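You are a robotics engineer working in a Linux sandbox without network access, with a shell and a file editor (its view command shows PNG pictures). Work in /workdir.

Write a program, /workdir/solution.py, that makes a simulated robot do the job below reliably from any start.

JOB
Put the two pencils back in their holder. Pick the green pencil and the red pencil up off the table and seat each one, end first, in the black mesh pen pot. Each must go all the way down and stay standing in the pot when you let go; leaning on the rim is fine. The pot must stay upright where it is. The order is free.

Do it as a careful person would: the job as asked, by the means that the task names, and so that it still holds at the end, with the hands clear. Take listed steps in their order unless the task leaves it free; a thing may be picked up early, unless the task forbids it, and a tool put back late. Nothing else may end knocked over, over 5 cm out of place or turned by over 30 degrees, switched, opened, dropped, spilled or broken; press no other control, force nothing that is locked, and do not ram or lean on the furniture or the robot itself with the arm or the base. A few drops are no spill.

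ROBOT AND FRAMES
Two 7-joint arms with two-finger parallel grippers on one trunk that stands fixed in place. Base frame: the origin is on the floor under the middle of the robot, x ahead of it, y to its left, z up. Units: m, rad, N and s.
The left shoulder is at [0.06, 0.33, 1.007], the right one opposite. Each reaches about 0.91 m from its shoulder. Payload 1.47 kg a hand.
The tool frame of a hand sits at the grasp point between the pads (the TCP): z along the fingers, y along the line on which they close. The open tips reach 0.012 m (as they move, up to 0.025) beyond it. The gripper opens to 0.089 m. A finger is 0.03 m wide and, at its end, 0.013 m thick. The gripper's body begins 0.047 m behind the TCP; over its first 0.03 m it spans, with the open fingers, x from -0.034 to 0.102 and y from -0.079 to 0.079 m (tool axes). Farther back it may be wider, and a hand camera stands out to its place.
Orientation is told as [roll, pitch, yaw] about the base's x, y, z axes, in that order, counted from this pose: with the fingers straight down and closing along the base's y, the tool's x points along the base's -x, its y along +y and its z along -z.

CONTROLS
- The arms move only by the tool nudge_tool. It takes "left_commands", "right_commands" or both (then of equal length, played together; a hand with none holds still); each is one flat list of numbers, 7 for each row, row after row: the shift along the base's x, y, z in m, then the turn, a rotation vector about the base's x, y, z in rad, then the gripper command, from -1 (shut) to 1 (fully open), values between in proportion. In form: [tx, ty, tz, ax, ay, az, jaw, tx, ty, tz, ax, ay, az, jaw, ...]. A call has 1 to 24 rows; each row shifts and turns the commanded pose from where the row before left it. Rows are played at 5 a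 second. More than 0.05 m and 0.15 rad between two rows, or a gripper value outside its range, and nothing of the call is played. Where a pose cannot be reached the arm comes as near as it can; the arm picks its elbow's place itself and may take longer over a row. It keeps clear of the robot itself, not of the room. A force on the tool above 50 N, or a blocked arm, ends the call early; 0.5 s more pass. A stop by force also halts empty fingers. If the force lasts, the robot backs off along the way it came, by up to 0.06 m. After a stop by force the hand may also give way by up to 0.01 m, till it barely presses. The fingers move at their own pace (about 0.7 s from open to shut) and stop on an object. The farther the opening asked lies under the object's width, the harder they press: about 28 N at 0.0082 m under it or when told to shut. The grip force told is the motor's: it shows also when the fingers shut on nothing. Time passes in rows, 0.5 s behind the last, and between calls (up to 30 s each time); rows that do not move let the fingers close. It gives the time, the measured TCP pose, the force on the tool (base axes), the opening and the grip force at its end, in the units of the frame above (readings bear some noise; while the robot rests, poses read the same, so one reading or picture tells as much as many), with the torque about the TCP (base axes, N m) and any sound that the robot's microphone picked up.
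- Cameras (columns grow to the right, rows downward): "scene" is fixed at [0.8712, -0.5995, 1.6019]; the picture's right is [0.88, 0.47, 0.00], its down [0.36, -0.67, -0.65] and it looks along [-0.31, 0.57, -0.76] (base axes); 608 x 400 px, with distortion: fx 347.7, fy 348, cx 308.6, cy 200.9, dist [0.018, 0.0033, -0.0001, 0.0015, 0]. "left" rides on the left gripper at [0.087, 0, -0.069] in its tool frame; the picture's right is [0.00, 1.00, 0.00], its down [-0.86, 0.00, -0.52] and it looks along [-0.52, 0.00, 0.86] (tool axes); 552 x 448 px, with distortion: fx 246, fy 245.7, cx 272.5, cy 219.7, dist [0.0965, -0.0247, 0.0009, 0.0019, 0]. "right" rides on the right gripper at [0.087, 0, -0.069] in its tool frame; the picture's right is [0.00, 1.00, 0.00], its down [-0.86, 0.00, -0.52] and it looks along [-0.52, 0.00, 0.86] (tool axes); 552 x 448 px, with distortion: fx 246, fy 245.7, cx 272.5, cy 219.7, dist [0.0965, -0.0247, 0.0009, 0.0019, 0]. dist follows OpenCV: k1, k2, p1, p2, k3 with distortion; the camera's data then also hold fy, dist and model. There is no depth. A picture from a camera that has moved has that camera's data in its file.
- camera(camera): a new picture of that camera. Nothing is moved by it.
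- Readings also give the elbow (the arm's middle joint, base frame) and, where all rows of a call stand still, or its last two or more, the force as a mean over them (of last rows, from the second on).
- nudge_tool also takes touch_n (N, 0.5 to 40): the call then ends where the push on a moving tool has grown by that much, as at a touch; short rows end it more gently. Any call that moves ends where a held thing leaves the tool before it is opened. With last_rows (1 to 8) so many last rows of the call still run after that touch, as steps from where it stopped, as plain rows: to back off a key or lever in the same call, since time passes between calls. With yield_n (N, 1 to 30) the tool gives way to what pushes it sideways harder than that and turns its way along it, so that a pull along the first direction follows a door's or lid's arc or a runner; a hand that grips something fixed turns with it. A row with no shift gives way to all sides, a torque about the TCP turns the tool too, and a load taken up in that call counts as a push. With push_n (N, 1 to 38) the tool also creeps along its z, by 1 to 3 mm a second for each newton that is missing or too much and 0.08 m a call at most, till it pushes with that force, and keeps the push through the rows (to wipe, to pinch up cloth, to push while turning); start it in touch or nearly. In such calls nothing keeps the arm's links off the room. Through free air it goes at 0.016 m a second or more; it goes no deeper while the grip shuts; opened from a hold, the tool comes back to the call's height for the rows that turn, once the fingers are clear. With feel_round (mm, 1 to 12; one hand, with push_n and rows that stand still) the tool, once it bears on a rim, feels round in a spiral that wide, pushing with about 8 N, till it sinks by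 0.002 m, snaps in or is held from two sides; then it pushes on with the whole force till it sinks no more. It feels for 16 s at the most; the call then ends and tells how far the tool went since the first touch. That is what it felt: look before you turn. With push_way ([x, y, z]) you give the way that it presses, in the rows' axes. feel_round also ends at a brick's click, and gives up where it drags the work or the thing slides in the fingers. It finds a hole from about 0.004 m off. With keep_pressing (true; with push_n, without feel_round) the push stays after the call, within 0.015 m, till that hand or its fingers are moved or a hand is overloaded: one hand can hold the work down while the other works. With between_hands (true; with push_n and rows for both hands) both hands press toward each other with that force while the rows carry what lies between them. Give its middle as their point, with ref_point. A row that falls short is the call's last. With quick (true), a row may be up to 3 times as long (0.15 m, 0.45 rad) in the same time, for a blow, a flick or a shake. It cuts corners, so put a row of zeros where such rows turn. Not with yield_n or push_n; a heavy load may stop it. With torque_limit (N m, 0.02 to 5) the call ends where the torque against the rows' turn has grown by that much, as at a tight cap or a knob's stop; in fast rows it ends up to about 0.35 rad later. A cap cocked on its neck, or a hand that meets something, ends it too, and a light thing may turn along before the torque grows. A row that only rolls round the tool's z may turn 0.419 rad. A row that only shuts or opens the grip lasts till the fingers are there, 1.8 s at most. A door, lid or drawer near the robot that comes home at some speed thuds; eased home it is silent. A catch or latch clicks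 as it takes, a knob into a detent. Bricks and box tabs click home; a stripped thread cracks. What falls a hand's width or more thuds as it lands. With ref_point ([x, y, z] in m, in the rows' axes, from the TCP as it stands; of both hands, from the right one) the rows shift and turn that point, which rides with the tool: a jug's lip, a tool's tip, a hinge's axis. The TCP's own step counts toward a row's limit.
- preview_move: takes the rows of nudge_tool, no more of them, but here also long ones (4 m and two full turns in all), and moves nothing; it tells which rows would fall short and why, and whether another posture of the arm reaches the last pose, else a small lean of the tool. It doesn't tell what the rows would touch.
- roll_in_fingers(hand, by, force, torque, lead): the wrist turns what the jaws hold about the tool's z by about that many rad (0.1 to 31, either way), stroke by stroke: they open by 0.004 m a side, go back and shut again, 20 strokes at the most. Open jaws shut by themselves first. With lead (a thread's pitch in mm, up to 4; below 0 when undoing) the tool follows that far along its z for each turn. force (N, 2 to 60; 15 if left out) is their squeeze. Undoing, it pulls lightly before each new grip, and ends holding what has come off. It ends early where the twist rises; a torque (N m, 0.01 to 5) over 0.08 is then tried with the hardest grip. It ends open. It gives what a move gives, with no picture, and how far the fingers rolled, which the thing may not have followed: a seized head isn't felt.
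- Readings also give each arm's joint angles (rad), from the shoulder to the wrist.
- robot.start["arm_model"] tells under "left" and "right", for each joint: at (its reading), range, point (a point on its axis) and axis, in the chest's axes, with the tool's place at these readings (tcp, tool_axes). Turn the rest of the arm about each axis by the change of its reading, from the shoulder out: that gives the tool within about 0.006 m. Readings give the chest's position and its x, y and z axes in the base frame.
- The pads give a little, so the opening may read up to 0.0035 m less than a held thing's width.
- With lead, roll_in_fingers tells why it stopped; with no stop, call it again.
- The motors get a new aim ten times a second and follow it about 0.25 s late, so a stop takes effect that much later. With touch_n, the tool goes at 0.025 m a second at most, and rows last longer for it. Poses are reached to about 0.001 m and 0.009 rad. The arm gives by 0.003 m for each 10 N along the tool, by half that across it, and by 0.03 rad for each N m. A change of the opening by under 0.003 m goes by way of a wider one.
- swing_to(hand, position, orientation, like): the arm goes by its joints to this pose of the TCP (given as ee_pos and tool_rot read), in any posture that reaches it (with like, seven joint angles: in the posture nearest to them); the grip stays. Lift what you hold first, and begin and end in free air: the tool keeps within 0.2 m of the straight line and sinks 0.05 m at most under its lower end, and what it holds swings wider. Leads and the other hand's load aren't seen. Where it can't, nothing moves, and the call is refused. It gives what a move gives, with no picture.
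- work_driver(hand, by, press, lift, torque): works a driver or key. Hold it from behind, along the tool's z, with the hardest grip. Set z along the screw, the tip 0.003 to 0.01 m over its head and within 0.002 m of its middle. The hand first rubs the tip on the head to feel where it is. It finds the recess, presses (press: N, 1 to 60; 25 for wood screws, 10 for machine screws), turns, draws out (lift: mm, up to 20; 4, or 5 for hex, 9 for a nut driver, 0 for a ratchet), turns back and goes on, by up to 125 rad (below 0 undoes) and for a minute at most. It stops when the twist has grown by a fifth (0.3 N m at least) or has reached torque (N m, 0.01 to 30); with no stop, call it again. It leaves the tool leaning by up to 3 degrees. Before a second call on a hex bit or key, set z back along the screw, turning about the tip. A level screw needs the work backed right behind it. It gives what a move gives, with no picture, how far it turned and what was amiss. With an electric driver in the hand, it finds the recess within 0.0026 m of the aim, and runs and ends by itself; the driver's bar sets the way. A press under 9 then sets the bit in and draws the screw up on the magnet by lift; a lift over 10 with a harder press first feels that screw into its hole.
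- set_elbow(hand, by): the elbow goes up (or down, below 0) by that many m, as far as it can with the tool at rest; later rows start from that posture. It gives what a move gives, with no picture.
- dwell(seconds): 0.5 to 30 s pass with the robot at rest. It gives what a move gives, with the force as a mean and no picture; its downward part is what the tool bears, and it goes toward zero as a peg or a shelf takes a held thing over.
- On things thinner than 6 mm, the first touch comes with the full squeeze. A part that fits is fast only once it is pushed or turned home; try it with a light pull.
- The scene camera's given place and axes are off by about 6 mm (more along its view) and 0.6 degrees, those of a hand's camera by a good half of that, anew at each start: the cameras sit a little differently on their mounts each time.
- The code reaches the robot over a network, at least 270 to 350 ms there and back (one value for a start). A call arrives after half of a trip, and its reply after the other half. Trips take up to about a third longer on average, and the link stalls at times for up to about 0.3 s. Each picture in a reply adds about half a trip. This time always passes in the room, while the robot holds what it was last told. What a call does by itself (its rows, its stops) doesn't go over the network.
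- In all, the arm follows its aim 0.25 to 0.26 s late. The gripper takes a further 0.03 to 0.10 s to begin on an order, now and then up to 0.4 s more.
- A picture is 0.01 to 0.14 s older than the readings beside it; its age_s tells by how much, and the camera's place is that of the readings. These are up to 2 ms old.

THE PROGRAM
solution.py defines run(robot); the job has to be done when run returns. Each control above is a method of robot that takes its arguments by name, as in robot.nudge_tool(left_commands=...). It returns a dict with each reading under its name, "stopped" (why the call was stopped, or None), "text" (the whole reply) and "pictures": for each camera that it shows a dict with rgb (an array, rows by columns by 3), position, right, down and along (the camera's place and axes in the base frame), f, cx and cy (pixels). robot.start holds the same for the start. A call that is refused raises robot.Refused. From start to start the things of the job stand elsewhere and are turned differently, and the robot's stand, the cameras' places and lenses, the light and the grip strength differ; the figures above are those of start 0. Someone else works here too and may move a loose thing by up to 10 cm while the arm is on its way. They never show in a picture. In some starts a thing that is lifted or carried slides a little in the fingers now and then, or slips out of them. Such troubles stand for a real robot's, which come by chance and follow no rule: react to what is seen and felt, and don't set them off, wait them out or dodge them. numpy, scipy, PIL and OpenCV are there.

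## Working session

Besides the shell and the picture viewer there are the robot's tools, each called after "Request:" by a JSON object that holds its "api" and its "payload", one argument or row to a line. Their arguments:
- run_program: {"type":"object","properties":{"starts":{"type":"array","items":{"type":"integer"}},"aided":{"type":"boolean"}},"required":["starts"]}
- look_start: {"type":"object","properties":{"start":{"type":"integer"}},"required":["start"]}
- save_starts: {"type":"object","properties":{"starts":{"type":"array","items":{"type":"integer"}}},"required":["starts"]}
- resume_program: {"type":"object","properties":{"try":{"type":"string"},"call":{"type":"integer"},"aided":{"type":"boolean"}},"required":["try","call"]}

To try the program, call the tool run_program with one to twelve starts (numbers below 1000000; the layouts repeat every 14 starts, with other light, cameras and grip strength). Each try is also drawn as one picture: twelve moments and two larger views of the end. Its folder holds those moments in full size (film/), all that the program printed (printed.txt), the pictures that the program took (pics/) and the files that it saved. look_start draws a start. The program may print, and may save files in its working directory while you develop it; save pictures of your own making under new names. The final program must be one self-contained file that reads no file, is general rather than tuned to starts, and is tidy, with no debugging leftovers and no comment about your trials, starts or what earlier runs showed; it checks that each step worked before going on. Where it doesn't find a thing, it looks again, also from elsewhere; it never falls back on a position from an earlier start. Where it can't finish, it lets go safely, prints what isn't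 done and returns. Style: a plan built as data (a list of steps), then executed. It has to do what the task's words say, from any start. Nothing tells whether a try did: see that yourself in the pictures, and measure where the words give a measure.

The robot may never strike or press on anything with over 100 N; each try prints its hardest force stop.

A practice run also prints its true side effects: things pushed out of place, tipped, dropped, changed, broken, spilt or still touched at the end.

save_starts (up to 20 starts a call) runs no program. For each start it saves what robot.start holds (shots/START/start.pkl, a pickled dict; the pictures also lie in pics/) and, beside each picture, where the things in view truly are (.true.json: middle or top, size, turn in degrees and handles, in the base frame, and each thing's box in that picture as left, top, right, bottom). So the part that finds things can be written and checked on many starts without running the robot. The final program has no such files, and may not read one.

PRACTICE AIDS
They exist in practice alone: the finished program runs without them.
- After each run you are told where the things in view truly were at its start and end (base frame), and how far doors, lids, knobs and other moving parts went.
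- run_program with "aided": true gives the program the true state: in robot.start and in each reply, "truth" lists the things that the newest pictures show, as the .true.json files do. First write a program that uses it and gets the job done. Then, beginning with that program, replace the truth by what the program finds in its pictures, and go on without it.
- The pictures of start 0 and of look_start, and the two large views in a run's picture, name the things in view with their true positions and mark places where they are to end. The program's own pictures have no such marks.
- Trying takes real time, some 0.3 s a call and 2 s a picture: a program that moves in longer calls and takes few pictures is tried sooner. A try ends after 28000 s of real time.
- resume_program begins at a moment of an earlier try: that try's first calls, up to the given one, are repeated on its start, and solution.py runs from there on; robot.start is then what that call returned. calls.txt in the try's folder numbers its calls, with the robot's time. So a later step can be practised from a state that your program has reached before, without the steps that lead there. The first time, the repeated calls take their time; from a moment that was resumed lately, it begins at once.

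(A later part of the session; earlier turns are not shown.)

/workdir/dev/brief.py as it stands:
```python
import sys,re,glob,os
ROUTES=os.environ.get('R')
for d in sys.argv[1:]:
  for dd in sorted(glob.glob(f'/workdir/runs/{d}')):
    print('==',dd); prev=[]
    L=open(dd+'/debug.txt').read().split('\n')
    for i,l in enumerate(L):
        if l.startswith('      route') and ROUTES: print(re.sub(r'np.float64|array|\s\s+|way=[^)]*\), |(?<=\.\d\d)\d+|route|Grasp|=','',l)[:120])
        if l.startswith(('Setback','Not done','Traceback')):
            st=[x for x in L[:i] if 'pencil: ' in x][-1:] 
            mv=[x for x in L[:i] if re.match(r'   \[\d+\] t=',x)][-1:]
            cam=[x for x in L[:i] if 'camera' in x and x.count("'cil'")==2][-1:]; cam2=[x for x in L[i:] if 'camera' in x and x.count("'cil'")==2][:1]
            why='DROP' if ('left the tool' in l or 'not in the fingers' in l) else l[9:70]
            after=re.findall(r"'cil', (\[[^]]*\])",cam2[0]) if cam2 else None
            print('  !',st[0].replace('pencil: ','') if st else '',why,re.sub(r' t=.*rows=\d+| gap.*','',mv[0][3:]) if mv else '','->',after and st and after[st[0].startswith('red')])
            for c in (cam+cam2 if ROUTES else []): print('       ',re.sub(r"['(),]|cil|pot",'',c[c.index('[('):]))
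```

```bash
cd /workdir; python dev/brief.py '008_*' | sed 's#/workdir/runs/##' | cut -c1-150; tail -22 runs/008_start16/debug.txt | grep -v find_ | cut -c1-200; grep -E "route|camera" runs/008_start16/debug.txt | cut -c1-150 | awk '{k=$0; sub(/^ *\[[0-9]+\] camera [a-z]+/,"",k); if(k!=p)print; p=k}' | head
```

```text
== 008_start16
  ! red confirm_standing  the hands are not drawn back (the way back is not free) [71] [0.4523, 0.4304, 1.1449] -> None
== 008_start17
== 008_start19
== 008_start21
  ! red approach the chosen grasp no longer fits [16] [0.8001, -0.3553, 0.8973] -> [0.846, -0.391, 0.764]
  ! green carry DROP [44] [0.7051, -0.0129, 1.0207] -> [0.758, 0.02, 0.764]
  ! green carry DROP [68] [0.6803, -0.0525, 1.0337] -> [0.692, -0.08, 0.836]
== 008_start22
  ! green confirm_standing the pencil is not seen standing in the pot [37] [0.6876, -0.3245, 1.0061] -> [0.794, 0.124, 0.835]
  ! green approach the pencil is not where it was seen [51] [0.8158, 0.2471, 0.8978] -> [0.794, 0.124, 0.835]
== 008_start23
  ! red lower the pot is not in sight [91] [0.6729, 0.1668, 1.076] -> [0.706, -0.445, 0.764]
== 008_start24
  ! green lay_down DROP [50] [0.7343, 0.1509, 0.8432] -> [0.805, 0.214, 0.764]
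  ! green approach the chosen grasp no longer fits [63] [0.737, 0.169, 0.8991] -> [0.805, 0.214, 0.764]
== 008_start25
  ! green carry DROP [54] [0.6507, 0.071, 0.9105] -> [0.681, 0.075, 0.764]
  ! green carry DROP [80] [0.6781, -0.0392, 1.0369] -> [0.704, 0.0, 0.764]
  ! green carry DROP [104] [0.6896, 0.0219, 0.954] -> [0.703, -0.003, 0.764]
  ! red approach the way is out of reach [169] [0.693, -0.2618, 0.8925] -> [0.693, -0.163, 0.835]
== 008_start26
  ! red lower the pot is not in sight [70] [0.7352, 0.2326, 1.0358] -> [0.783, -0.381, 0.764]
  ! red lower the pot is not in sight [130] [0.7354, 0.2327, 1.0355] -> [0.817, -0.328, 0.764]
== 008_start27
  ! red carry DROP [18] [0.7088, -0.2767, 0.9681] -> [0.62, -0.225, 0.764]
== 008_start28
  ! red carry DROP [54] [0.7512, -0.1325, 1.0052] -> [0.79, -0.089, 0.764]
== 008_start29
   [68] camera left [('cil', [0.689, 0.011, 0.835], 136.0, 67), ('pot', [0.676, 0.02, 0.809], 20.0, 0), ('cil', [0.68, 0.003, 0.836], 134.0, 55)]
   [69] camera right [('cil', [0.689, 0.011, 0.835], 136.0, 67), ('pot', [0.676, 0.02, 0.809], 20.0, 0), ('cil', [0.68, 0.003, 0.836], 134.0, 55)]
   [70] camera scene [('cil', [0.689, 0.011, 0.835], 136.0, 67), ('pot', [0.676, 0.02, 0.809], 20.0, 0), ('cil', [0.68, 0.003, 0.836], 134.0, 55)]
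   [71] t=171.7 swing_to left rows=0 [0.4523, 0.4304, 1.1449] gap 0.0885 0.1 F [-0.9, -0.3, 0.3] q [-0.23 -0.25 -0.02  1.8  -0.    1.56  0.01]  
Not done: the hands are not drawn back (the way back is not free)
      route left Grasp(way=array([0.9628, 0.2702, 0.    ]), tilt=0.7, flip=1, back=0.04, skew=0.0) Seat(heading=np.float64(-0.8990141393603994), lean=
   [4] camera left [('cil', [0.869, 0.117, 0.764], 16.0, 0), ('pot', [0.676, 0.02, 0.809], 20.0, 0), ('cil', [0.827, -0.281, 0.764], -46.0, 0)]
   [15] camera right [('cil', [0.868, 0.117, 0.81], 16.0, 2), ('pot', [0.676, 0.02, 0.809], 20.0, 0), ('cil', [0.827, -0.281, 0.764], -46.0, 0)]
   [19] camera right [('cil', [0.683, 0.016, 0.97], 130.0, 76), ('pot', [0.676, 0.02, 0.809], 20.0, 0), ('cil', [0.827, -0.281, 0.764], -46.0, 0)]
   [23] camera right [('cil', [0.683, 0.015, 0.897], 129.0, 76), ('pot', [0.676, 0.02, 0.809], 20.0, 0), ('cil', [0.827, -0.281, 0.764], -46.0, 0)]
   [25] camera right [('cil', [0.683, 0.014, 0.856], 131.0, 76), ('pot', [0.676, 0.02, 0.809], 20.0, 0), ('cil', [0.827, -0.281, 0.764], -46.0, 0)]
   [27] camera right [('cil', [0.683, 0.014, 0.848], 130.0, 75), ('pot', [0.676, 0.02, 0.809], 20.0, 0), ('cil', [0.827, -0.281, 0.764], -46.0, 0)]
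   [33] camera left [('cil', [0.686, 0.009, 0.835], 131.0, 69), ('pot', [0.676, 0.02, 0.809], 20.0, 0), ('cil', [0.827, -0.281, 0.764], -46.0, 0)]
      route right Grasp(way=array([ 0.7045, -0.7097, -0.    ]), tilt=0.5, flip=-1, back=0.04, skew=0.0) Seat(heading=np.float64(-0.3633493433683874), 
   [39] camera right [('cil', [0.686, 0.009, 0.835], 131.0, 69), ('pot', [0.676, 0.02, 0.809], 20.0, 0), ('cil', [0.827, -0.281, 0.764], -46.0, 0)]
```

View /workdir/runs/008_start16/film.png

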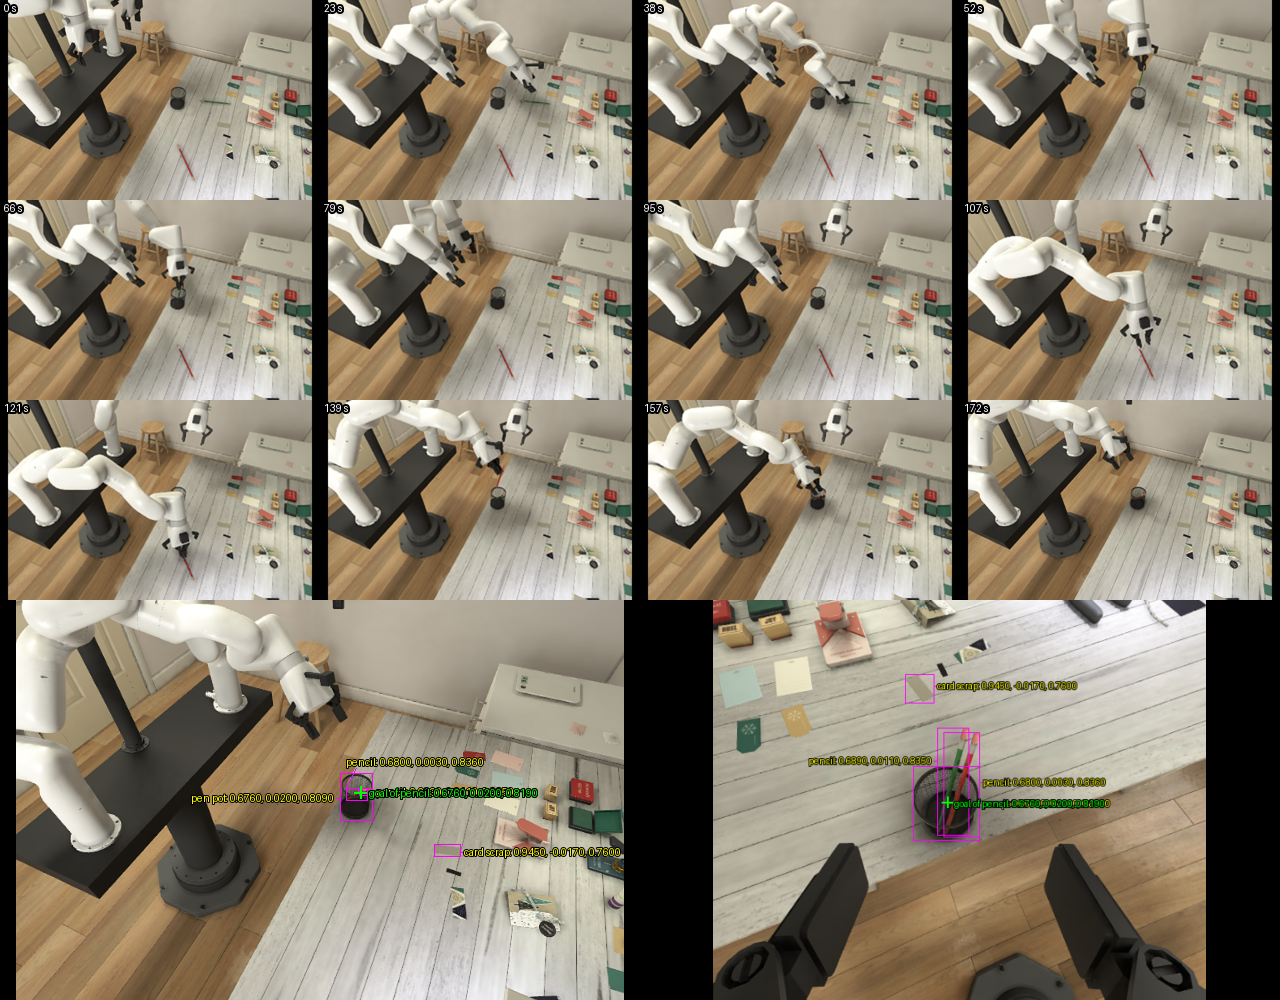

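```bash
cd /workdir/dev; wc -l *.py; cat a_geo.py
```

```text
  213 a_geo.py
  324 b_plan.py
   16 brief.py
  228 c_see.py
   30 common.py
   99 d_body.py
  406 e_job.py
   59 e_job0.py
   16 inhand.py
   15 mont.py
   15 t_clutter.py
   10 t_dbg.py
    6 t_edge.py
   10 t_kin.py
   13 t_map.py
   24 t_mc.py
   27 t_plan.py
   28 t_rec.py
   20 t_see.py
   55 z_debug.py
 1614 total
"""Put the green and the red pencil back in the pen pot, end first."""
import functools
import itertools
import operator
from collections.abc import Callable
from dataclasses import dataclass, field, replace

import cv2
import numpy as np
from scipy.spatial.transform import Rotation

# The things of the job (m).
COLOURS = ("green", "red")
TABLE_Z = 0.76
PENCIL_LENGTH, PENCIL_RADIUS, PAINT_LENGTH = 0.172, 0.004, 0.136
POT_RADIUS, POT_HEIGHT, POT_FLOOR = 0.04, 0.098, 0.003

# The hands (m).
HANDS = ("left", "right")
FULL_GAP, PICK_GAP = 0.089, 0.03
TIP_REACH, FINGER_HALF = 0.025, 0.015
CAMERA_PLACE = np.array([0.087, 0.0, -0.069])
CAMERA_PITCH = np.arctan2(0.52, 0.86)
DOWN_AXES = np.diag([-1.0, 1.0, -1.0])
UP = np.array([0.0, 0.0, 1.0])


# ---------------------------------------------------------------- geometry

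first = operator.itemgetter(0)


def unit(v):
    return v / np.linalg.norm(v, axis=-1, keepdims=True)


def level(angle):
    return np.array([np.cos(angle), np.sin(angle), 0.0])


def bearing(v):
    return np.arctan2(v[1], v[0])


def frame(axes, origin):
    """A 4x4 pose, or a stack of them."""
    pose = np.zeros(np.shape(axes)[:-2] + (4, 4))
    pose[..., :3, :3], pose[..., :3, 3], pose[..., 3, 3] = axes, origin, 1.0
    return pose


def shifted(pose, shift):
    return frame(pose[:3, :3], pose[:3, 3] + shift)


def carried(pose, points):
    """Points of a pose's own frame in the outer frame."""
    return np.asarray(points) @ np.swapaxes(pose[..., :3, :3], -1, -2) + pose[..., None, :3, 3]


def turn_between(a, b):
    """The rotation vector, in base axes, that takes pose a to pose b."""
    return Rotation.from_matrix(b[..., :3, :3] @ np.swapaxes(a[..., :3, :3], -1, -2)).as_rotvec()


def densify(poses, stride, turn):
    """The way through the poses in steps of at most stride (m) and turn (rad)."""
    way = [poses[0]]
    for a, b in zip(poses, poses[1:]):
        shift, spin = b[:3, 3] - a[:3, 3], turn_between(a, b)
        count = int(max(np.linalg.norm(shift) / stride, np.linalg.norm(spin) / turn)) + 1
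        for share in np.arange(1, count + 1) / count:
            axes = Rotation.from_rotvec(share * spin).as_matrix() @ a[:3, :3]
            way.append(frame(axes, a[:3, 3] + share * shift))
    return np.array(way)


@dataclass
class Stick:
    """A pencil's axis, from the end that will be on top to the end that goes in first."""
    top: np.ndarray
    foot: np.ndarray

    @classmethod
    def around(cls, middle, way):
        return cls(middle - way * PENCIL_LENGTH / 2, middle + way * PENCIL_LENGTH / 2)

    @property
    def middle(self):
        return (self.top + self.foot) / 2

    @property
    def way(self):
        return unit(self.foot - self.top)

    def points(self, count=12):
        return np.linspace(self.top, self.foot, count)

    def balls(self):
        return np.column_stack([self.points(16), np.full(16, PENCIL_RADIUS)])

    def moved(self, pose):
        return Stick(*carried(pose, [self.top, self.foot]))

    def pointing(self, way):
        return self if self.way @ way >= 0 else Stick(self.foot, self.top)

    def distance_to(self, other):
        other = other.pointing(self.way)
        return max(np.linalg.norm(self.top - other.top), np.linalg.norm(self.foot - other.foot))


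# ---------------------------------------------------------------- the robot's body

@functools.cache
def hand_balls(gap):
    """Balls (x, y, z, radius) in the tool frame that fill the hand: (fingers, all the rest)."""
    def chain(a, b, count):
        return list(np.linspace(a, b, count))

    fingers, rest = [], []
    for side in (-1, 1):
        for x in (-0.008, 0.008):
            fingers += chain((x, side * (gap / 2 + 0.006), 0.018, 0.008),
                             (x, side * (gap / 2 + 0.012), -0.018, 0.012), 4)
        rest += chain((0, side * (gap / 2 + 0.018), -0.038, 0.02), (0, side * 0.035, -0.085, 0.022), 3)
        rest += chain((0, side * 0.018, -0.088, 0.038), (0, side * 0.018, -0.15, 0.038), 3)
    rest += [(-0.038, 0, -0.095, 0.03), (0.09, 0, -0.08, 0.022), (0.06, 0, -0.105, 0.012)]
    rest += chain((0, 0, -0.18, 0.05), (0, 0, -0.25, 0.055), 3)
    return np.array(fingers), np.array(rest)


def placed(balls, poses):
    centres = carried(poses, balls[:, :3])
    return np.concatenate([centres, np.broadcast_to(balls[:, 3:], centres.shape[:-1] + (1,))], -1)


def gap_between(balls, others):
    """The least gap between each set of balls and one other set."""
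    apart = np.linalg.norm(balls[..., :, None, :3] - others[:, :3], axis=-1)
    return (apart - balls[..., :, None, 3] - others[:, 3]).min((-1, -2))


class Arm:
    """Kinematics of one arm; every method works on stacks of postures."""
    ELBOW, FOREARM, WRIST, ROLL = 3, 4, 5, 6
    STRETCHED = 0.58

    def __init__(self, start, hand):
        model = start["arm_model"][hand]
        chest = frame(Rotation.from_matrix(np.transpose(start["chest axes"])).as_matrix(),
                      start["chest position"])
        self.at = np.array(model["at"])
        self.low, self.high = (np.array(model["range"]) + [0.06, -0.06]).T
        self.low[self.ELBOW] = self.STRETCHED
        self.points = carried(chest, model["point"])
        self.axes = unit(np.array(model["axis"]) @ chest[:3, :3].T)
        self.tool = chest @ frame(Rotation.from_matrix(np.transpose(model["tool_axes"])).as_matrix(),
                                  model["tcp"])
        self.shoulder = self.points[0]

    def chain(self, joints):
        """The joints' points and axes and the tool's pose."""
        link = np.broadcast_to(np.eye(4), (len(joints), 4, 4))
        points, axes = [], []
        for point, axis, angle in zip(self.points, self.axes, (joints - self.at).T):
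            points.append(link[:, :3, :3] @ point + link[:, :3, 3])
            axes.append(link[:, :3, :3] @ axis)
            turn = Rotation.from_rotvec(angle[:, None] * axis).as_matrix()
            link = link @ frame(turn, point - turn @ point)
        return np.stack(points, 1), np.stack(axes, 1), link @ self.tool

    def solve(self, goals, seeds, rounds=30, wrap=False):
        """The postures near the seeds that reach the goals, and which of them do."""
        joints = np.array(seeds, float)
        for _ in range(rounds):
            points, axes, tool = self.chain(joints)
            miss = np.hstack([goals[:, :3, 3] - tool[:, :3, 3], 0.25 * turn_between(tool, goals)])
            slopes = np.concatenate([np.cross(axes, tool[:, None, :3, 3] - points), 0.25 * axes], 2)
            damping = 1e-5 + 0.1 * (miss ** 2).sum(1)[:, None, None]
            weights = np.linalg.solve(slopes.transpose(0, 2, 1) @ slopes + damping * np.eye(6), miss[..., None])
            joints += np.clip((slopes @ weights)[..., 0], -0.3, 0.3)
            if wrap:
                joints[:, self.ROLL] = (joints[:, self.ROLL] + np.pi) % (2 * np.pi) - np.pi
            limited = self.ROLL if wrap else 7
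            joints[:, :limited] = np.clip(joints, self.low, self.high)[:, :limited]
        inside = np.all((joints >= self.low) & (joints <= self.high), 1)
        return joints, inside & (np.linalg.norm(miss, axis=1) < 0.001)

    def postures(self, goals):
        """Elbow-up postures for the goals, and which goals are reached."""
        out = goals[:, :3, 3] - 0.2 * goals[:, :3, 2] - self.shoulder
        seeds = np.tile([0.0, 0.4, 0.0, 1.4, 0.0, 0.8, 0.0], (len(goals), 1))
        seeds[:, 0] = self.axes[0, 2] * np.arctan2(out[:, 1], out[:, 0])
        _, axes, tool = self.chain(seeds)
        spin = Rotation.from_matrix(goals[:, :3, :3] @ tool[:, :3, :3].transpose(0, 2, 1)).as_quat()
        seeds[:, self.ROLL] = 2 * np.arctan2((spin[:, :3] * axes[:, self.ROLL]).sum(1), spin[:, 3])
        return self.solve(goals, seeds, rounds=40, wrap=True)

    def strain(self, joints):
        """A cost that grows as the arm nears full stretch, a straight wrist or a joint's limit."""
        room = np.minimum(joints - self.low, self.high - joints)
        room[..., self.WRIST] = np.minimum(room[..., self.WRIST], np.abs(joints[..., self.WRIST]) + 0.05)
        tight = np.clip(0.5 - room, 0, None) ** 2 + 6 * np.clip(0.25 - room, 0, None) ** 2
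        return 6 * tight.sum(-1) + 0.15 * np.abs(joints[..., self.FOREARM])

    def balls(self, joints, gap):
        """Balls that fill the arm and its hand, the fingers first."""
        points, _, tool = self.chain(joints)
        links = np.concatenate([np.linspace(points[:, 1], points[:, 3], 5, axis=1),
                                np.linspace(points[:, 3], points[:, 5], 6, axis=1)[:, 1:]], 1)
        radii = np.broadcast_to(np.array([0.08] * 7 + [0.06] * 3)[:, None], links.shape[:2] + (1,))
        return np.concatenate([placed(np.vstack(hand_balls(gap)), tool), np.concatenate([links, radii], 2)], 1)
```

```bash
cd /workdir/dev; cat b_plan.py
```

```text
# ---------------------------------------------------------------- planning

MARGIN, PICK_MARGIN = 0.008, 0.002
LIFT_HEIGHT, LOOK_HEIGHT, ENTRY_HEIGHT, TRAVEL_HEIGHT = 0.045, 0.11, 0.25, 0.24
PARKED = np.array([-0.25, -0.25, 0.0, 1.8, 0.0, 1.55, 0.0])


@dataclass
class World:
    """What is known of the table: the pot's base, and the pencils lying on it or standing in the pot."""
    table: float = TABLE_Z
    pot: np.ndarray = None
    lying: dict = field(default_factory=dict)
    standing: dict = field(default_factory=dict)

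    @property
    def rim(self):
        return self.table + POT_HEIGHT

    @property
    def skyline(self):
        """The height above which nothing stands."""
        return max([self.rim] + [stick.top[2] for stick in self.standing.values()])

    def pot_gap(self, balls):
        out = np.linalg.norm(balls[..., :2] - self.pot[:2], axis=-1) - POT_RADIUS
        over = balls[..., 2] - self.rim
        outside = np.hypot(np.maximum(out, 0), np.maximum(over, 0))
        return (outside + np.minimum(np.maximum(out, over), 0) - balls[..., 3]).min(-1)

    def clearance(self, balls):
        """How far the balls of an arm stay from the table, the pot and what stands in it."""
        body = balls[..., len(hand_balls(0)[0]):, :]
        gaps = [(body[..., 2] - body[..., 3]).min(-1) - self.table]
        gaps += [] if self.pot is None else [self.pot_gap(balls)]
        gaps += [gap_between(balls, stick.balls()) + MARGIN for stick in self.standing.values()]
        return np.min(gaps, 0)

    def berth(self, balls):
        """The clearance if pencils stood in the pot in every way."""
        if self.pot is None:
            return self.clearance(balls)
        return np.minimum(self.clearance(balls), self.pot_gap(balls - [0, 0, PENCIL_LENGTH - POT_HEIGHT, -0.02]))


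@dataclass
class Grasp:
    """How a hand takes a lying pencil."""
    way: np.ndarray     # toward the end that goes in first
    tilt: float         # of the fingers, along the pencil toward that end
    flip: int           # 1: the camera is on that end's side; -1: on the other
    back: float         # from the top end to the pads
    skew: float         # of the pads against the pencil, seen from above

    def aligned(self, stick):
        """The pencil once the closing pads have turned it into line with them."""
        stick = stick.pointing(self.way)
        way = level(bearing(stick.way) + self.skew)
        top = stick.top + self.back * (stick.way - way)
        return Stick(top, top + PENCIL_LENGTH * way)

    def pose(self, stick):
        stick = self.aligned(stick)
        along = stick.way * np.sin(self.tilt) - UP * np.cos(self.tilt)
        edge = stick.way * np.cos(self.tilt) + UP * np.sin(self.tilt)
        lead = min(FINGER_HALF, PENCIL_RADIUS / np.tan(2 * self.tilt + 0.001))
        corner = stick.top + (self.back - lead) * stick.way - PENCIL_RADIUS * UP
        axes = np.column_stack([self.flip * edge, np.cross(along, self.flip * edge), along])
        return frame(axes, corner + FINGER_HALF * edge - TIP_REACH * along)

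    def held(self, stick):
        """The pencil in the tool frame."""
        return self.aligned(stick).moved(np.linalg.inv(self.pose(stick)))


def tool_axes(held, way, front):
    """The tool's axes that point a held pencil along way, with the fingertips on its front side."""
    tips = unit(UP - held.way * held.way[2])
    in_tool = np.column_stack([held.way, tips, np.cross(held.way, tips)])
    return np.column_stack([way, front, np.cross(way, front)]) @ in_tool.T


@dataclass
class Seat:
    """A goal for a held pencil: standing in the pot, leaning away from the hand."""
    heading: float
    lean: float
    aside: float

    def pose(self, held, world):
        ahead, left = level(self.heading), level(self.heading + np.pi / 2)
        way = -UP * np.cos(self.lean) - ahead * np.sin(self.lean)
        axes = tool_axes(held, way, np.cross(way, left))
        foot = world.pot + POT_FLOOR * UP + self.aside * left - ahead * np.tan(self.lean) * POT_HEIGHT / 2
        return frame(axes, foot - axes @ held.foot)

    def hover(self, held, world):
        return shifted(self.pose(held, world), (world.skyline + 0.035 - world.table) * UP)

    def retreat(self, pose):
        """The way out once the fingers are open."""
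        back = shifted(pose, -0.06 * level(self.heading) + 0.02 * UP)
        return [back, shifted(back, -0.03 * level(self.heading) + 0.1 * UP)]


@dataclass
class Rest:
    """A goal for a held pencil: lying on the table."""
    place: Stick

    @property
    def heading(self):
        return bearing(self.place.way)

    def pose(self, held, world):
        axes = tool_axes(held, self.place.way, -UP)
        return frame(axes, self.place.middle - axes @ held.middle)

    def hover(self, held, world):
        return shifted(self.pose(held, world), LIFT_HEIGHT * UP)

    def retreat(self, pose):
        return [shifted(pose, LOOK_HEIGHT * UP)]


@dataclass
class Route:
    """One trip of a pencil, tried on the arm's model."""
    colour: str
    hand: str
    grasp: Grasp
    goal: Seat | Rest
    entry: np.ndarray = None    # the posture high above the pencil in which the trip begins
    swept: np.ndarray = None    # balls that the arm passes through
    at_goal: np.ndarray = None  # balls that it fills at the goal


def above(arm, pose, height):
    """A pose higher up, drawn toward the shoulder as the arm's reach asks."""
    inward = unit((arm.shoulder - pose[:3, 3]) * [1, 1, 0])
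    return shifted(pose, height * UP + 1.1 * height ** 2 * inward)


def follow(arm, joints, poses):
    """The postures along a way, or None if the arm cannot follow it."""
    trail = []
    for pose in poses:
        found, reached = arm.solve(pose[None], joints[None], rounds=6)
        if not reached[0] or np.abs(found[0] - joints).max() > 0.6:
            return None
        joints = found[0]
        trail.append(joints)
    return np.array(trail)


def carry_way(arm, joints, goal_joints, held, world):
    """Poses and postures that take the held pencil from one posture to the other, or None.

    The hand turns as it would if the joints moved evenly. The pencil's middle goes straight, and
    the pencil is high only where it has to pass over the pot.
    """
    shares = np.linspace(0, 1, max(4, int(np.abs(goal_joints - joints).max() / 0.1)))
    seeds = joints + shares[:, None] * (goal_joints - joints)
    poses = arm.chain(seeds)[2]
    points = carried(poses, held.points())
    middles, lowest = points.mean(1), points[..., 2].min(1)
    shift = np.linspace(middles[0], middles[-1], len(shares)) - middles
    away = np.linalg.norm((points + shift[:, None] - world.pot)[..., :2], axis=-1).min(1)
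    upward = slice(None, None, 1 if lowest[-1] > lowest[0] else -1)
    risen = np.maximum(np.clip((0.2 - away[upward]) / 0.1, 0, 1), shares ** 2)
    risen = np.minimum(np.maximum.accumulate(risen), 4 * shares)[upward]
    shift[:, 2] = np.interp(risen, (0, 1), lowest[upward][[0, -1]]) - lowest
    poses[:, :3, 3] += shift
    trail, reached = arm.solve(poses, seeds, rounds=15)
    if not reached.all() or np.abs(np.diff(trail, axis=0)).max() > 0.4:
        return None
    for gaps in (world.clearance(arm.balls(trail, 2 * PENCIL_RADIUS)), world.pot_gap(placed(held.balls(), poses))):
        if gaps.min() < min(MARGIN, gaps[0] - 0.001):
            return None
    return poses, trail


def delivery(arm, joints, goal, hover_joints, held, world):
    """The poses of the carry to a goal, and the postures of the carry and at the goal; or None."""
    carry = carry_way(arm, joints, hover_joints, held, world)
    if carry is None:
        return None
    poses, trail = carry
    pose = goal.pose(held, world)
    at_goal = follow(arm, trail[-1], densify([poses[-1], pose, *goal.retreat(pose)], 0.04, 0.2))
    if at_goal is None or world.clearance(arm.balls(at_goal, PICK_GAP)).min() < MARGIN:
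        return None
    return poses, trail, at_goal


def goal_options(arm, held, world, goals, costs):
    """Those of the goals that the arm reaches: (cost, goal, posture at its hover)."""
    if not goals:
        return []
    joints, reached = arm.postures(np.array([goal.pose(held, world) for goal in goals]))
    hovers, hover_reached = arm.solve(np.array([goal.hover(held, world) for goal in goals]), joints, 15)
    clear = world.clearance(arm.balls(joints, PICK_GAP))
    costs = costs + arm.strain(joints) + arm.strain(hovers) + 40 * np.clip(0.02 - clear, 0, None)
    return [(costs[i], goals[i], hovers[i]) for i in np.flatnonzero(reached & hover_reached & (clear > MARGIN))]


def seat_options(arm, held, world):
    """The ways to stand a held pencil in the pot, beside any that is there already."""
    facing = bearing(world.pot - arm.shoulder)
    seats = [Seat(facing + turn, lean, aside) for turn, lean, aside in itertools.product(
        np.arange(-4, 5) * 0.22, (0.1, 0.2) if world.standing else (0.25,), (-0.016, 0.0, 0.016))]
    costs = np.array([0.4 * abs(seat.heading - facing) + 20 * abs(seat.aside) for seat in seats])
    for other in world.standing.values():
        shafts = np.array([held.moved(seat.pose(held, world)).points(16)[6:] for seat in seats])
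        apart = np.linalg.norm(shafts[..., None, :2] - other.points(32)[:, :2], axis=-1).min((1, 2))
        costs += 200 * np.clip(0.014 - apart, 0, None)
    return goal_options(arm, held, world, seats, costs)


def rest_options(places, arm, held, world):
    """The ways to lay a held pencil at one of the places, given as (cost, stick)."""
    return goal_options(arm, held, world, [Rest(stick) for _, stick in places],
                        np.array([cost for cost, _ in places]))


def grasp_options(arm, stick, world, others, backs):
    """The reachable grasps of a lying pencil: (cost, grasp, posture)."""
    slants = [(tilt, 0.0) for tilt in (0.0, 0.2, 0.35)]
    slants += itertools.product((0.5, 0.7, 0.9, 1.1), (0.0, -0.33, 0.33, -0.66, 0.66))
    grasps = [Grasp(sign * stick.way, tilt, flip, back, skew) for sign, (tilt, skew), flip, back in
              itertools.product((1, -1), slants, (-1, 1), backs)]
    joints, reached = arm.postures(np.array([grasp.pose(stick) for grasp in grasps]))
    balls = arm.balls(joints, PICK_GAP)
    clear = np.min([world.clearance(balls)] + [gap_between(balls, other.balls()) + MARGIN for other in others], 0)
    turned = np.array([np.linspace(stick.pointing(grasp.way).balls(), grasp.aligned(stick).balls(), 4) for grasp in grasps])
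    turns_freely = world.pot_gap(turned).min(1) > min(world.pot_gap(stick.balls()), MARGIN) - 0.003
    costs = arm.strain(joints) + 40 * np.clip(0.025 - clear, 0, None) + 300 * np.clip(MARGIN - clear, 0, None)
    costs += [2.5 * grasp.tilt ** 2 + 0.2 * (grasp.flip > 0) + 30 * max(0.04 - grasp.back, 0) + 3 * abs(grasp.skew)
              for grasp in grasps]
    return [(costs[i], grasps[i], joints[i]) for i in np.flatnonzero(reached & turns_freely & (clear > PICK_MARGIN))]


def try_route(arm, route, stick, world, joints, hover_joints):
    """The route with its postures filled in, or None if any part is out of reach or too tight."""
    pose = route.grasp.pose(stick)
    heights = (0.0, LIFT_HEIGHT, LOOK_HEIGHT, 0.18, ENTRY_HEIGHT)
    pick = follow(arm, joints, [above(arm, pose, height) for height in heights])
    if pick is None or world.clearance(arm.balls(pick, PICK_GAP)).min() < PICK_MARGIN:
        return None
    rest_of_trip = delivery(arm, pick[1], route.goal, hover_joints, route.grasp.held(stick), world)
    if rest_of_trip is None:
        return None
    _, carry, at_goal = rest_of_trip
    swept = arm.balls(np.vstack([pick, carry[::2], at_goal]), PICK_GAP)[:, ::2]
    return replace(route, entry=pick[-1], swept=swept.reshape(-1, 4),
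                   at_goal=arm.balls(at_goal[::2], PICK_GAP).reshape(-1, 4))


def routes(arms, colour, world, options, backs, bias):
    """Workable routes for a lying pencil to the goals that options offers, the best first."""
    stick = world.lying[colour]
    others = [other for name, other in world.lying.items() if name != colour]
    grasps = [(cost + bias(hand, grasp), hand, grasp, joints) for hand, arm in arms.items()
              for cost, grasp, joints in grasp_options(arm, stick, world, others, backs)]
    goals, waiting = {}, []
    for cost, hand, grasp, joints in sorted(grasps, key=first) + [(np.inf, None, None, None)]:
        while waiting and waiting[0][0] < cost + 1:
            _, route, *postures = waiting.pop(0)
            route = try_route(arms[route.hand], route, stick, world, *postures)
            if route:
                yield route
        if grasp:
            hold = hand, grasp.tilt, grasp.flip, grasp.back
            if hold not in goals:
                goals[hold] = options(arms[hand], grasp.held(stick), world)
            trips = [(cost + goal_cost + 0.12 * np.abs(hover - joints).sum(), Route(colour, hand, grasp, goal),
                      joints, hover) for goal_cost, goal, hover in goals[hold]]
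            waiting = sorted(waiting + sorted(trips, key=first)[:4], key=first)


def seat_routes(arms, colour, world, bias):
    """Routes that take a pencil to the pot."""
    return routes(arms, colour, world, seat_options, (0.027, 0.04), bias)


def relay_routes(arms, colour, world, places, bias):
    """Routes that lay a pencil where a hand can then take it to the pot."""
    options = functools.partial(rest_options, places)
    for route in itertools.islice(routes(arms, colour, world, options, (0.02, 0.04, 0.086, 0.14), bias), 6):
        if any(seat_routes(arms, colour, replace(world, lying={**world.lying, colour: route.goal.place}), bias)):
            yield route


def lookouts(arm, world, aim, dip, busy, shunned=(), route=None):
    """Postures in which a hand's camera looks at a point, the best first.

    The arm keeps off the busy balls and the camera away from the shunned places. With a route,
    the camera sees the pencil at its goal from the side.
    """
    poses, costs = [], []
    for heading, distance, slope, flip in itertools.product(
            bearing(aim - arm.shoulder) + np.arange(-5, 6) * 0.26, (0.36, 0.44, 0.54), (dip, dip + 0.2), (-1, 1)):
        sight = level(heading) * np.cos(slope) - UP * np.sin(slope)
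        side = flip * level(heading + np.pi / 2)
        along = sight * np.cos(CAMERA_PITCH) + np.cross(side, sight) * np.sin(CAMERA_PITCH)
        axes = np.column_stack([np.cross(side, along), side, along])
        eye = aim - distance * sight
        poses.append(frame(axes, eye - axes @ CAMERA_PLACE))
        cost = 5 * distance + slope + sum(12 * max(0.25 - np.linalg.norm(eye - place), 0) for place in shunned)
        if route:
            rays = np.linspace(eye, aim - np.outer([0.0, 0.04, 0.08, 0.12], UP), 14).reshape(-1, 3)
            hidden = max(0.02 - gap_between(np.column_stack([rays, np.zeros(len(rays))]), route.at_goal), 0)
            edge_on = abs(np.cos(heading - route.goal.heading))
            cost += 60 * hidden + 2 * edge_on ** 2 + 8 * max(edge_on - 0.7, 0)
        costs.append(cost)
    poses = np.array(poses)
    joints, reached = arm.postures(poses)
    balls = arm.balls(joints, FULL_GAP)
    usable = reached & (poses[:, 2, 3] > world.table + TRAVEL_HEIGHT) & (world.berth(balls) > 0.04)
    for index in np.argsort(np.array(costs) + arm.strain(joints)):
        if usable[index] and gap_between(balls[index], busy) > 0.05:
            yield joints[index]
```

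```bash
cd /workdir/dev; cat c_see.py
```

```text
# ---------------------------------------------------------------- seeing

CELL = 0.002
TABLE_MIDDLE, TABLE_SPAN = np.array([0.72, 0.0]), (0.36, 0.78)
TABLE_AXES = np.eye(3)[:2]
POT_FAINT, PENCIL_FAINT, STANDING_FAINT = 0.18, 0.33, 0.25    # lower scores are not believed


def disc(diameter):
    size = int(diameter / CELL) | 1
    return cv2.getStructuringElement(cv2.MORPH_ELLIPSE, (size, size))


def sheet(middle, axes, span):
    """A grid of points on a plane."""
    a, b = (np.arange(-int(half / CELL), int(half / CELL) + 1) * CELL for half in span)
    return middle + a[:, None, None] * axes[0] + b[None, :, None] * axes[1]


class View:
    """One picture, as maps of brightness and tint that can be read at points in the room."""

    def __init__(self, camera, picture):
        self.camera, self.picture = camera, picture
        self.eye = np.array(picture["position"])
        self.axes = np.array([picture["right"], picture["down"], picture["along"]])
        logs = np.log(cv2.GaussianBlur(picture["rgb"].astype(np.float32), (0, 0), 0.6) + 10)
        light, warm, yellow = logs.mean(2), logs[..., 0] - logs[..., 1], logs[..., 1] - logs[..., 2]
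        bright = light > np.median(light)
        grey = bright & (warm + yellow < np.median((warm + yellow)[bright]))
        warm, yellow = warm - np.median(warm[grey]), yellow - np.median(yellow[grey])
        self.maps = {"light": light - np.median(light[grey]), "warm": warm, "yellow": yellow,
                     "green": np.maximum(0.06 - warm + np.minimum(yellow, 0), 0),
                     "red": 0.6 * np.maximum(0.06 + warm - np.maximum(yellow, 0), 0)}

    def pixels(self, points):
        """Columns, rows, and which of the points are in the picture."""
        x, y, depth = np.moveaxis((points - self.eye) @ self.axes.T, -1, 0)
        x, y = x / np.maximum(depth, 1e-3), y / np.maximum(depth, 1e-3)
        k1, k2, p1, p2, k3 = self.picture.get("dist", np.zeros(5))
        r2 = x * x + y * y
        bend = 1 + r2 * (k1 + r2 * (k2 + r2 * k3))
        u = self.picture["f"] * (x * bend + 2 * p1 * x * y + p2 * (r2 + 2 * x * x)) + self.picture["cx"]
        v = (self.picture.get("fy", self.picture["f"]) * (y * bend + p1 * (r2 + 2 * y * y) + 2 * p2 * x * y)
             + self.picture["cy"])
        rows, columns = self.maps["light"].shape
        inside = (depth > 0.02) & (r2 < 2.2) & (u >= 0) & (u <= columns - 1) & (v >= 0) & (v <= rows - 1)
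        return np.where(inside, u, -9).astype(np.float32), np.where(inside, v, -9).astype(np.float32), inside

    def read(self, points, *names):
        """The named maps at a 2-d array of points; NaN outside the picture."""
        u, v, inside = self.pixels(points)
        return [np.where(inside, cv2.remap(self.maps[name], u, v, cv2.INTER_LINEAR, borderMode=cv2.BORDER_REPLICATE),
                         np.float32(np.nan)) for name in names]


@functools.cache
def stripe_kernel(angle):
    """Rewards paint on a pencil's barrel; punishes paint beside it and beyond its ends."""
    half = int(0.125 / (2 * CELL))
    a, b = np.mgrid[-half:half + 1, -half:half + 1] * 2 * CELL
    along, across = np.abs(a * np.cos(angle) + b * np.sin(angle)), np.abs(b * np.cos(angle) - a * np.sin(angle))
    line = np.clip(1.2 - across / (2 * CELL), 0, 1)
    barrel = line * (along < PAINT_LENGTH / 2)
    beyond = line * (along > 0.098) * (along < 0.123)
    beside = 1.0 * (np.abs(across - 0.014) < 0.003) * (along < PAINT_LENGTH / 2)
    return (barrel / barrel.sum() - 0.5 * beyond / beyond.sum() - beside / beside.sum()).astype(np.float32)


def find_stripe(view, colour, middle, axes, span):
    """The most pencil-like stripe of a colour on a plane: (score from 0 to 1, stick)."""
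    grid = sheet(middle, axes, span)
    tint = np.nan_to_num(view.read(grid, colour)[0], nan=9.0)
    paint = np.clip((cv2.morphologyEx(tint, cv2.MORPH_TOPHAT, disc(0.026)) - 0.04) / 0.14, 0, 1) * (tint < 9)
    paint = cv2.blur(paint, (2, 2))[::2, ::2].copy()
    angles = np.arange(48) * np.pi / 48
    scores = np.array([cv2.filter2D(paint, -1, stripe_kernel(angle), borderType=cv2.BORDER_CONSTANT)
                       for angle in angles])
    turn, row, column = np.unravel_index(scores.argmax(), scores.shape)
    stick = Stick.around(grid[2 * row, 2 * column], level(angles[turn])[:2] @ axes)
    return float(scores.max()), refine_stripe(view, colour, stick, np.cross(*axes))


def refine_stripe(view, colour, stick, normal):
    """Centres a stick on the paint, then slides it to where the paint ends; hidden parts do not count."""
    for _ in range(2):
        side = np.cross(normal, stick.way)
        grid = sheet(stick.middle, (stick.way, side), (0.16, 0.0161))
        along, across = (grid[:, 0] - stick.middle) @ stick.way, (grid[0] - stick.middle) @ side
        tint, light = view.read(grid, colour, "light")
        flanks = np.maximum(tint[:, :2].mean(1), tint[:, -2:].mean(1))
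        paint = np.nan_to_num(np.clip(tint - flanks[:, None] - 0.03, 0, None))
        strength = paint.sum(1)
        barrel = np.abs(along) < PAINT_LENGTH / 2
        usual = np.percentile(strength[barrel], 75) + 1e-6
        painted = np.clip(strength / usual, 0, 1)
        rows = barrel & (painted > 0.4)
        if rows.sum() < 12:
            return stick
        centres = (paint @ across)[rows] / strength[rows]
        weights = np.ones(len(centres))
        for _ in range(4):
            slope, offset = np.polyfit(along[rows], centres, 1, w=weights)
            weights = 1 / np.hypot(1, (centres - offset - slope * along[rows]) / 0.0007)
        middle = np.abs(across) < 0.005
        beside = np.maximum(light[:, :2].mean(1), light[:, -2:].mean(1))
        glare = light[:, middle].max(1) > beside + 0.15
        bare = (light[:, middle].mean(1) > np.nanmedian(beside[rows]) - 0.45) & ~glare
        votes = np.where(bare, 2 * painted - 1, painted)
        fit = np.convolve(votes, np.ones(int(PAINT_LENGTH / CELL) | 1), "same")
        slide = along[fit >= fit.max() - 0.5].mean()
        stick = Stick.around(stick.middle + slide * stick.way + (offset + slope * slide) * side,
                             unit(stick.way + slope * side))
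    return stick


def find_lying(view, colour, height, near=None, reach=0.22):
    """A pencil that lies flat at a height, anywhere or within reach of a point: (score, stick)."""
    middle, span = (TABLE_MIDDLE, TABLE_SPAN) if near is None else (near[:2], (reach, reach))
    return find_stripe(view, colour, np.append(middle, height + PENCIL_RADIUS), TABLE_AXES, span)


def find_pot(view, table, near=None, reach=0.14):
    """The pot, by its dark rim above its dark base: (score from 0 to 1, middle of its base)."""
    middle, span = (TABLE_MIDDLE, TABLE_SPAN) if near is None else (near[:2], (reach, reach))
    pad = int(0.05 / CELL)
    grid = sheet(np.append(middle, table), TABLE_AXES, np.add(span, pad * CELL))
    rim, = view.read(grid + (POT_HEIGHT - 0.0015) * UP, "light")
    base, = view.read(grid + 0.002 * UP, "light")
    rows, columns = rim.shape[0] - 2 * pad, rim.shape[1] - 2 * pad

    def ring(image, radius, angle):
        i, j = pad + np.rint(radius * level(angle)[:2] / CELL).astype(int)
        return image[i:i + rows, j:j + columns]

    angles = np.arange(32) * np.pi / 16
    rim_score, base_score = np.zeros((2, rows, columns), np.float32)
    for angle in angles:
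        beside = np.minimum(ring(rim, 0.046, angle), ring(rim, 0.031, angle))
        rim_score += np.nan_to_num(np.tanh((beside - ring(rim, 0.0385, angle)) / 0.25))
        base_score += np.nan_to_num(np.tanh((ring(base, 0.047, angle) - ring(base, 0.037, angle)) / 0.35))
    scores = cv2.GaussianBlur(np.sqrt(np.maximum(rim_score, 0) * np.maximum(base_score, 0)), (0, 0), 0.8)
    place = np.unravel_index(scores.argmax(), scores.shape)
    return float(scores[place]) / len(angles), grid[pad + place[0], pad + place[1]]


def find_held(view, colour, pose, held):
    """How a held pencil has turned between the pads: (score, stick in the tool frame)."""
    axes = np.array([pose[:3, 0], pose[:3, 2]])
    score, seen = find_stripe(view, colour, held.moved(pose).middle, axes, (0.17, 0.17))
    seen = seen.moved(np.linalg.inv(pose)).pointing(held.way)
    pads = (TIP_REACH - PENCIL_RADIUS) * UP
    gripped = seen.top + seen.way * ((pads - seen.top) @ seen.way)
    middle = gripped + seen.way * ((held.middle - pads) @ held.way)
    return score * (np.linalg.norm(gripped - pads) < 0.025), Stick.around(middle, seen.way)


def find_standing(views, colour, pot):
    """A pencil with its foot on the pot's floor, as two of the views show it: (score from 0 to 1, stick)."""
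    painted = []
    for view in views:
        score, seen = find_pot(view, pot[2], pot, 0.04)
        if score > POT_FAINT:
            size = int(0.024 * view.picture["f"] / np.linalg.norm(pot - view.eye)) | 1
            ridge = cv2.morphologyEx(view.maps[colour], cv2.MORPH_TOPHAT,
                                     cv2.getStructuringElement(cv2.MORPH_ELLIPSE, (size, size)))
            view.maps["paint"] = cv2.GaussianBlur(np.clip((ridge - 0.04) / 0.14, 0, 1), (0, 0), size / 12)
            painted.append((view, seen))
    if len(painted) < 2:
        return 0.0, None
    spots = np.array([(x, y, 0) for x, y in itertools.product(np.arange(-8, 9) * 0.0042, repeat=2)
                      if np.hypot(x, y) < POT_RADIUS - PENCIL_RADIUS])
    feet = np.repeat(spots, len(spots), 0) + POT_FLOOR * UP
    ways = unit(np.tile(spots, (len(spots), 1)) + POT_HEIGHT * UP - feet)
    points = feet + np.linspace(0.025, 0.15, 14)[:, None, None] * ways
    weights = np.linspace(0.5, 1.5, 14) / 14
    scores = np.sort([weights @ np.nan_to_num(view.read((seen + points).reshape(-1, len(spots), 3), "paint")[0])
                      .reshape(14, -1) for view, seen in painted], 0)
    best = (scores[-2] + 0.5 * scores.sum(0)).argmax()
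    return float(scores[-2, best]), Stick(pot + feet[best] + PENCIL_LENGTH * ways[best], pot + feet[best])


class TableMap:
    """Where the table is bare: some view shows it pale and grey there, and none shows another colour."""

    def __init__(self, views, table):
        self.grid = sheet(np.append(TABLE_MIDDLE, table), TABLE_AXES, (TABLE_SPAN[0], 0.4))
        pale, coloured = np.zeros((2,) + self.grid.shape[:2], bool)
        for view in views:
            light, warm, yellow = view.read(self.grid, "light", "warm", "yellow")
            grey = np.hypot(warm, yellow) < 0.2
            pale |= grey & (light > -0.7)
            coloured |= ~grey & (light > -1.3)
        bare = cv2.medianBlur((pale & ~coloured).astype(np.uint8), 19)
        front = np.argmax(bare.mean(1) > 0.8)
        bare[:front] = 0
        self.front_edge = self.grid[front, 0, 0]
        self.room = CELL * cv2.distanceTransform(np.pad(bare, 1), cv2.DIST_L2, 5)[1:-1, 1:-1]

    def room_at(self, points):
        """How far points are from the nearest edge or clutter."""
        cells = np.rint((points - self.grid[0, 0])[..., :2] / CELL).astype(int)
        return self.room[tuple(np.moveaxis(np.clip(cells, 0, np.array(self.room.shape) - 1), -1, 0))]

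    def free_places(self, world, colour, shoulder):
        """Where a pencil can lie, clear of all else: (cost, stick); near the shoulder is best."""
        places = []
        for x, y, turn in itertools.product(self.front_edge + np.arange(0.06, 0.24, 0.04),
                                            np.arange(-4, 5) * 0.06, np.arange(8) * np.pi / 4):
            stick = Stick.around(np.array([x, y, world.table + PENCIL_RADIUS]), level(turn))
            gaps = [self.room_at(stick.points()).min(), world.pot_gap(stick.balls()) - 0.03]
            gaps += [gap_between(stick.balls(), other.balls()) for name, other in world.lying.items() if name != colour]
            if min(gaps) > 0.04:
                reach = np.linalg.norm((stick.middle - shoulder)[:2])
                places.append((20 * max(reach - 0.68, 0) + 15 * max(0.09 - min(gaps), 0), stick))
        return places


def agreed(finds, apart):
    """Of finds given as (view, score, thing), those that agree on the best supported one, the surest first."""
    def weight(find):
        view, score, _ = find
        return score / max(np.linalg.norm(view.eye - np.append(TABLE_MIDDLE, TABLE_Z)), 0.6) ** 2

    groups = [[other for other in finds if apart(other[2], find[2]) < 0.05] for find in finds]
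    return sorted(max(groups, key=lambda group: sum(map(weight, group)), default=[]), key=weight, reverse=True)
```

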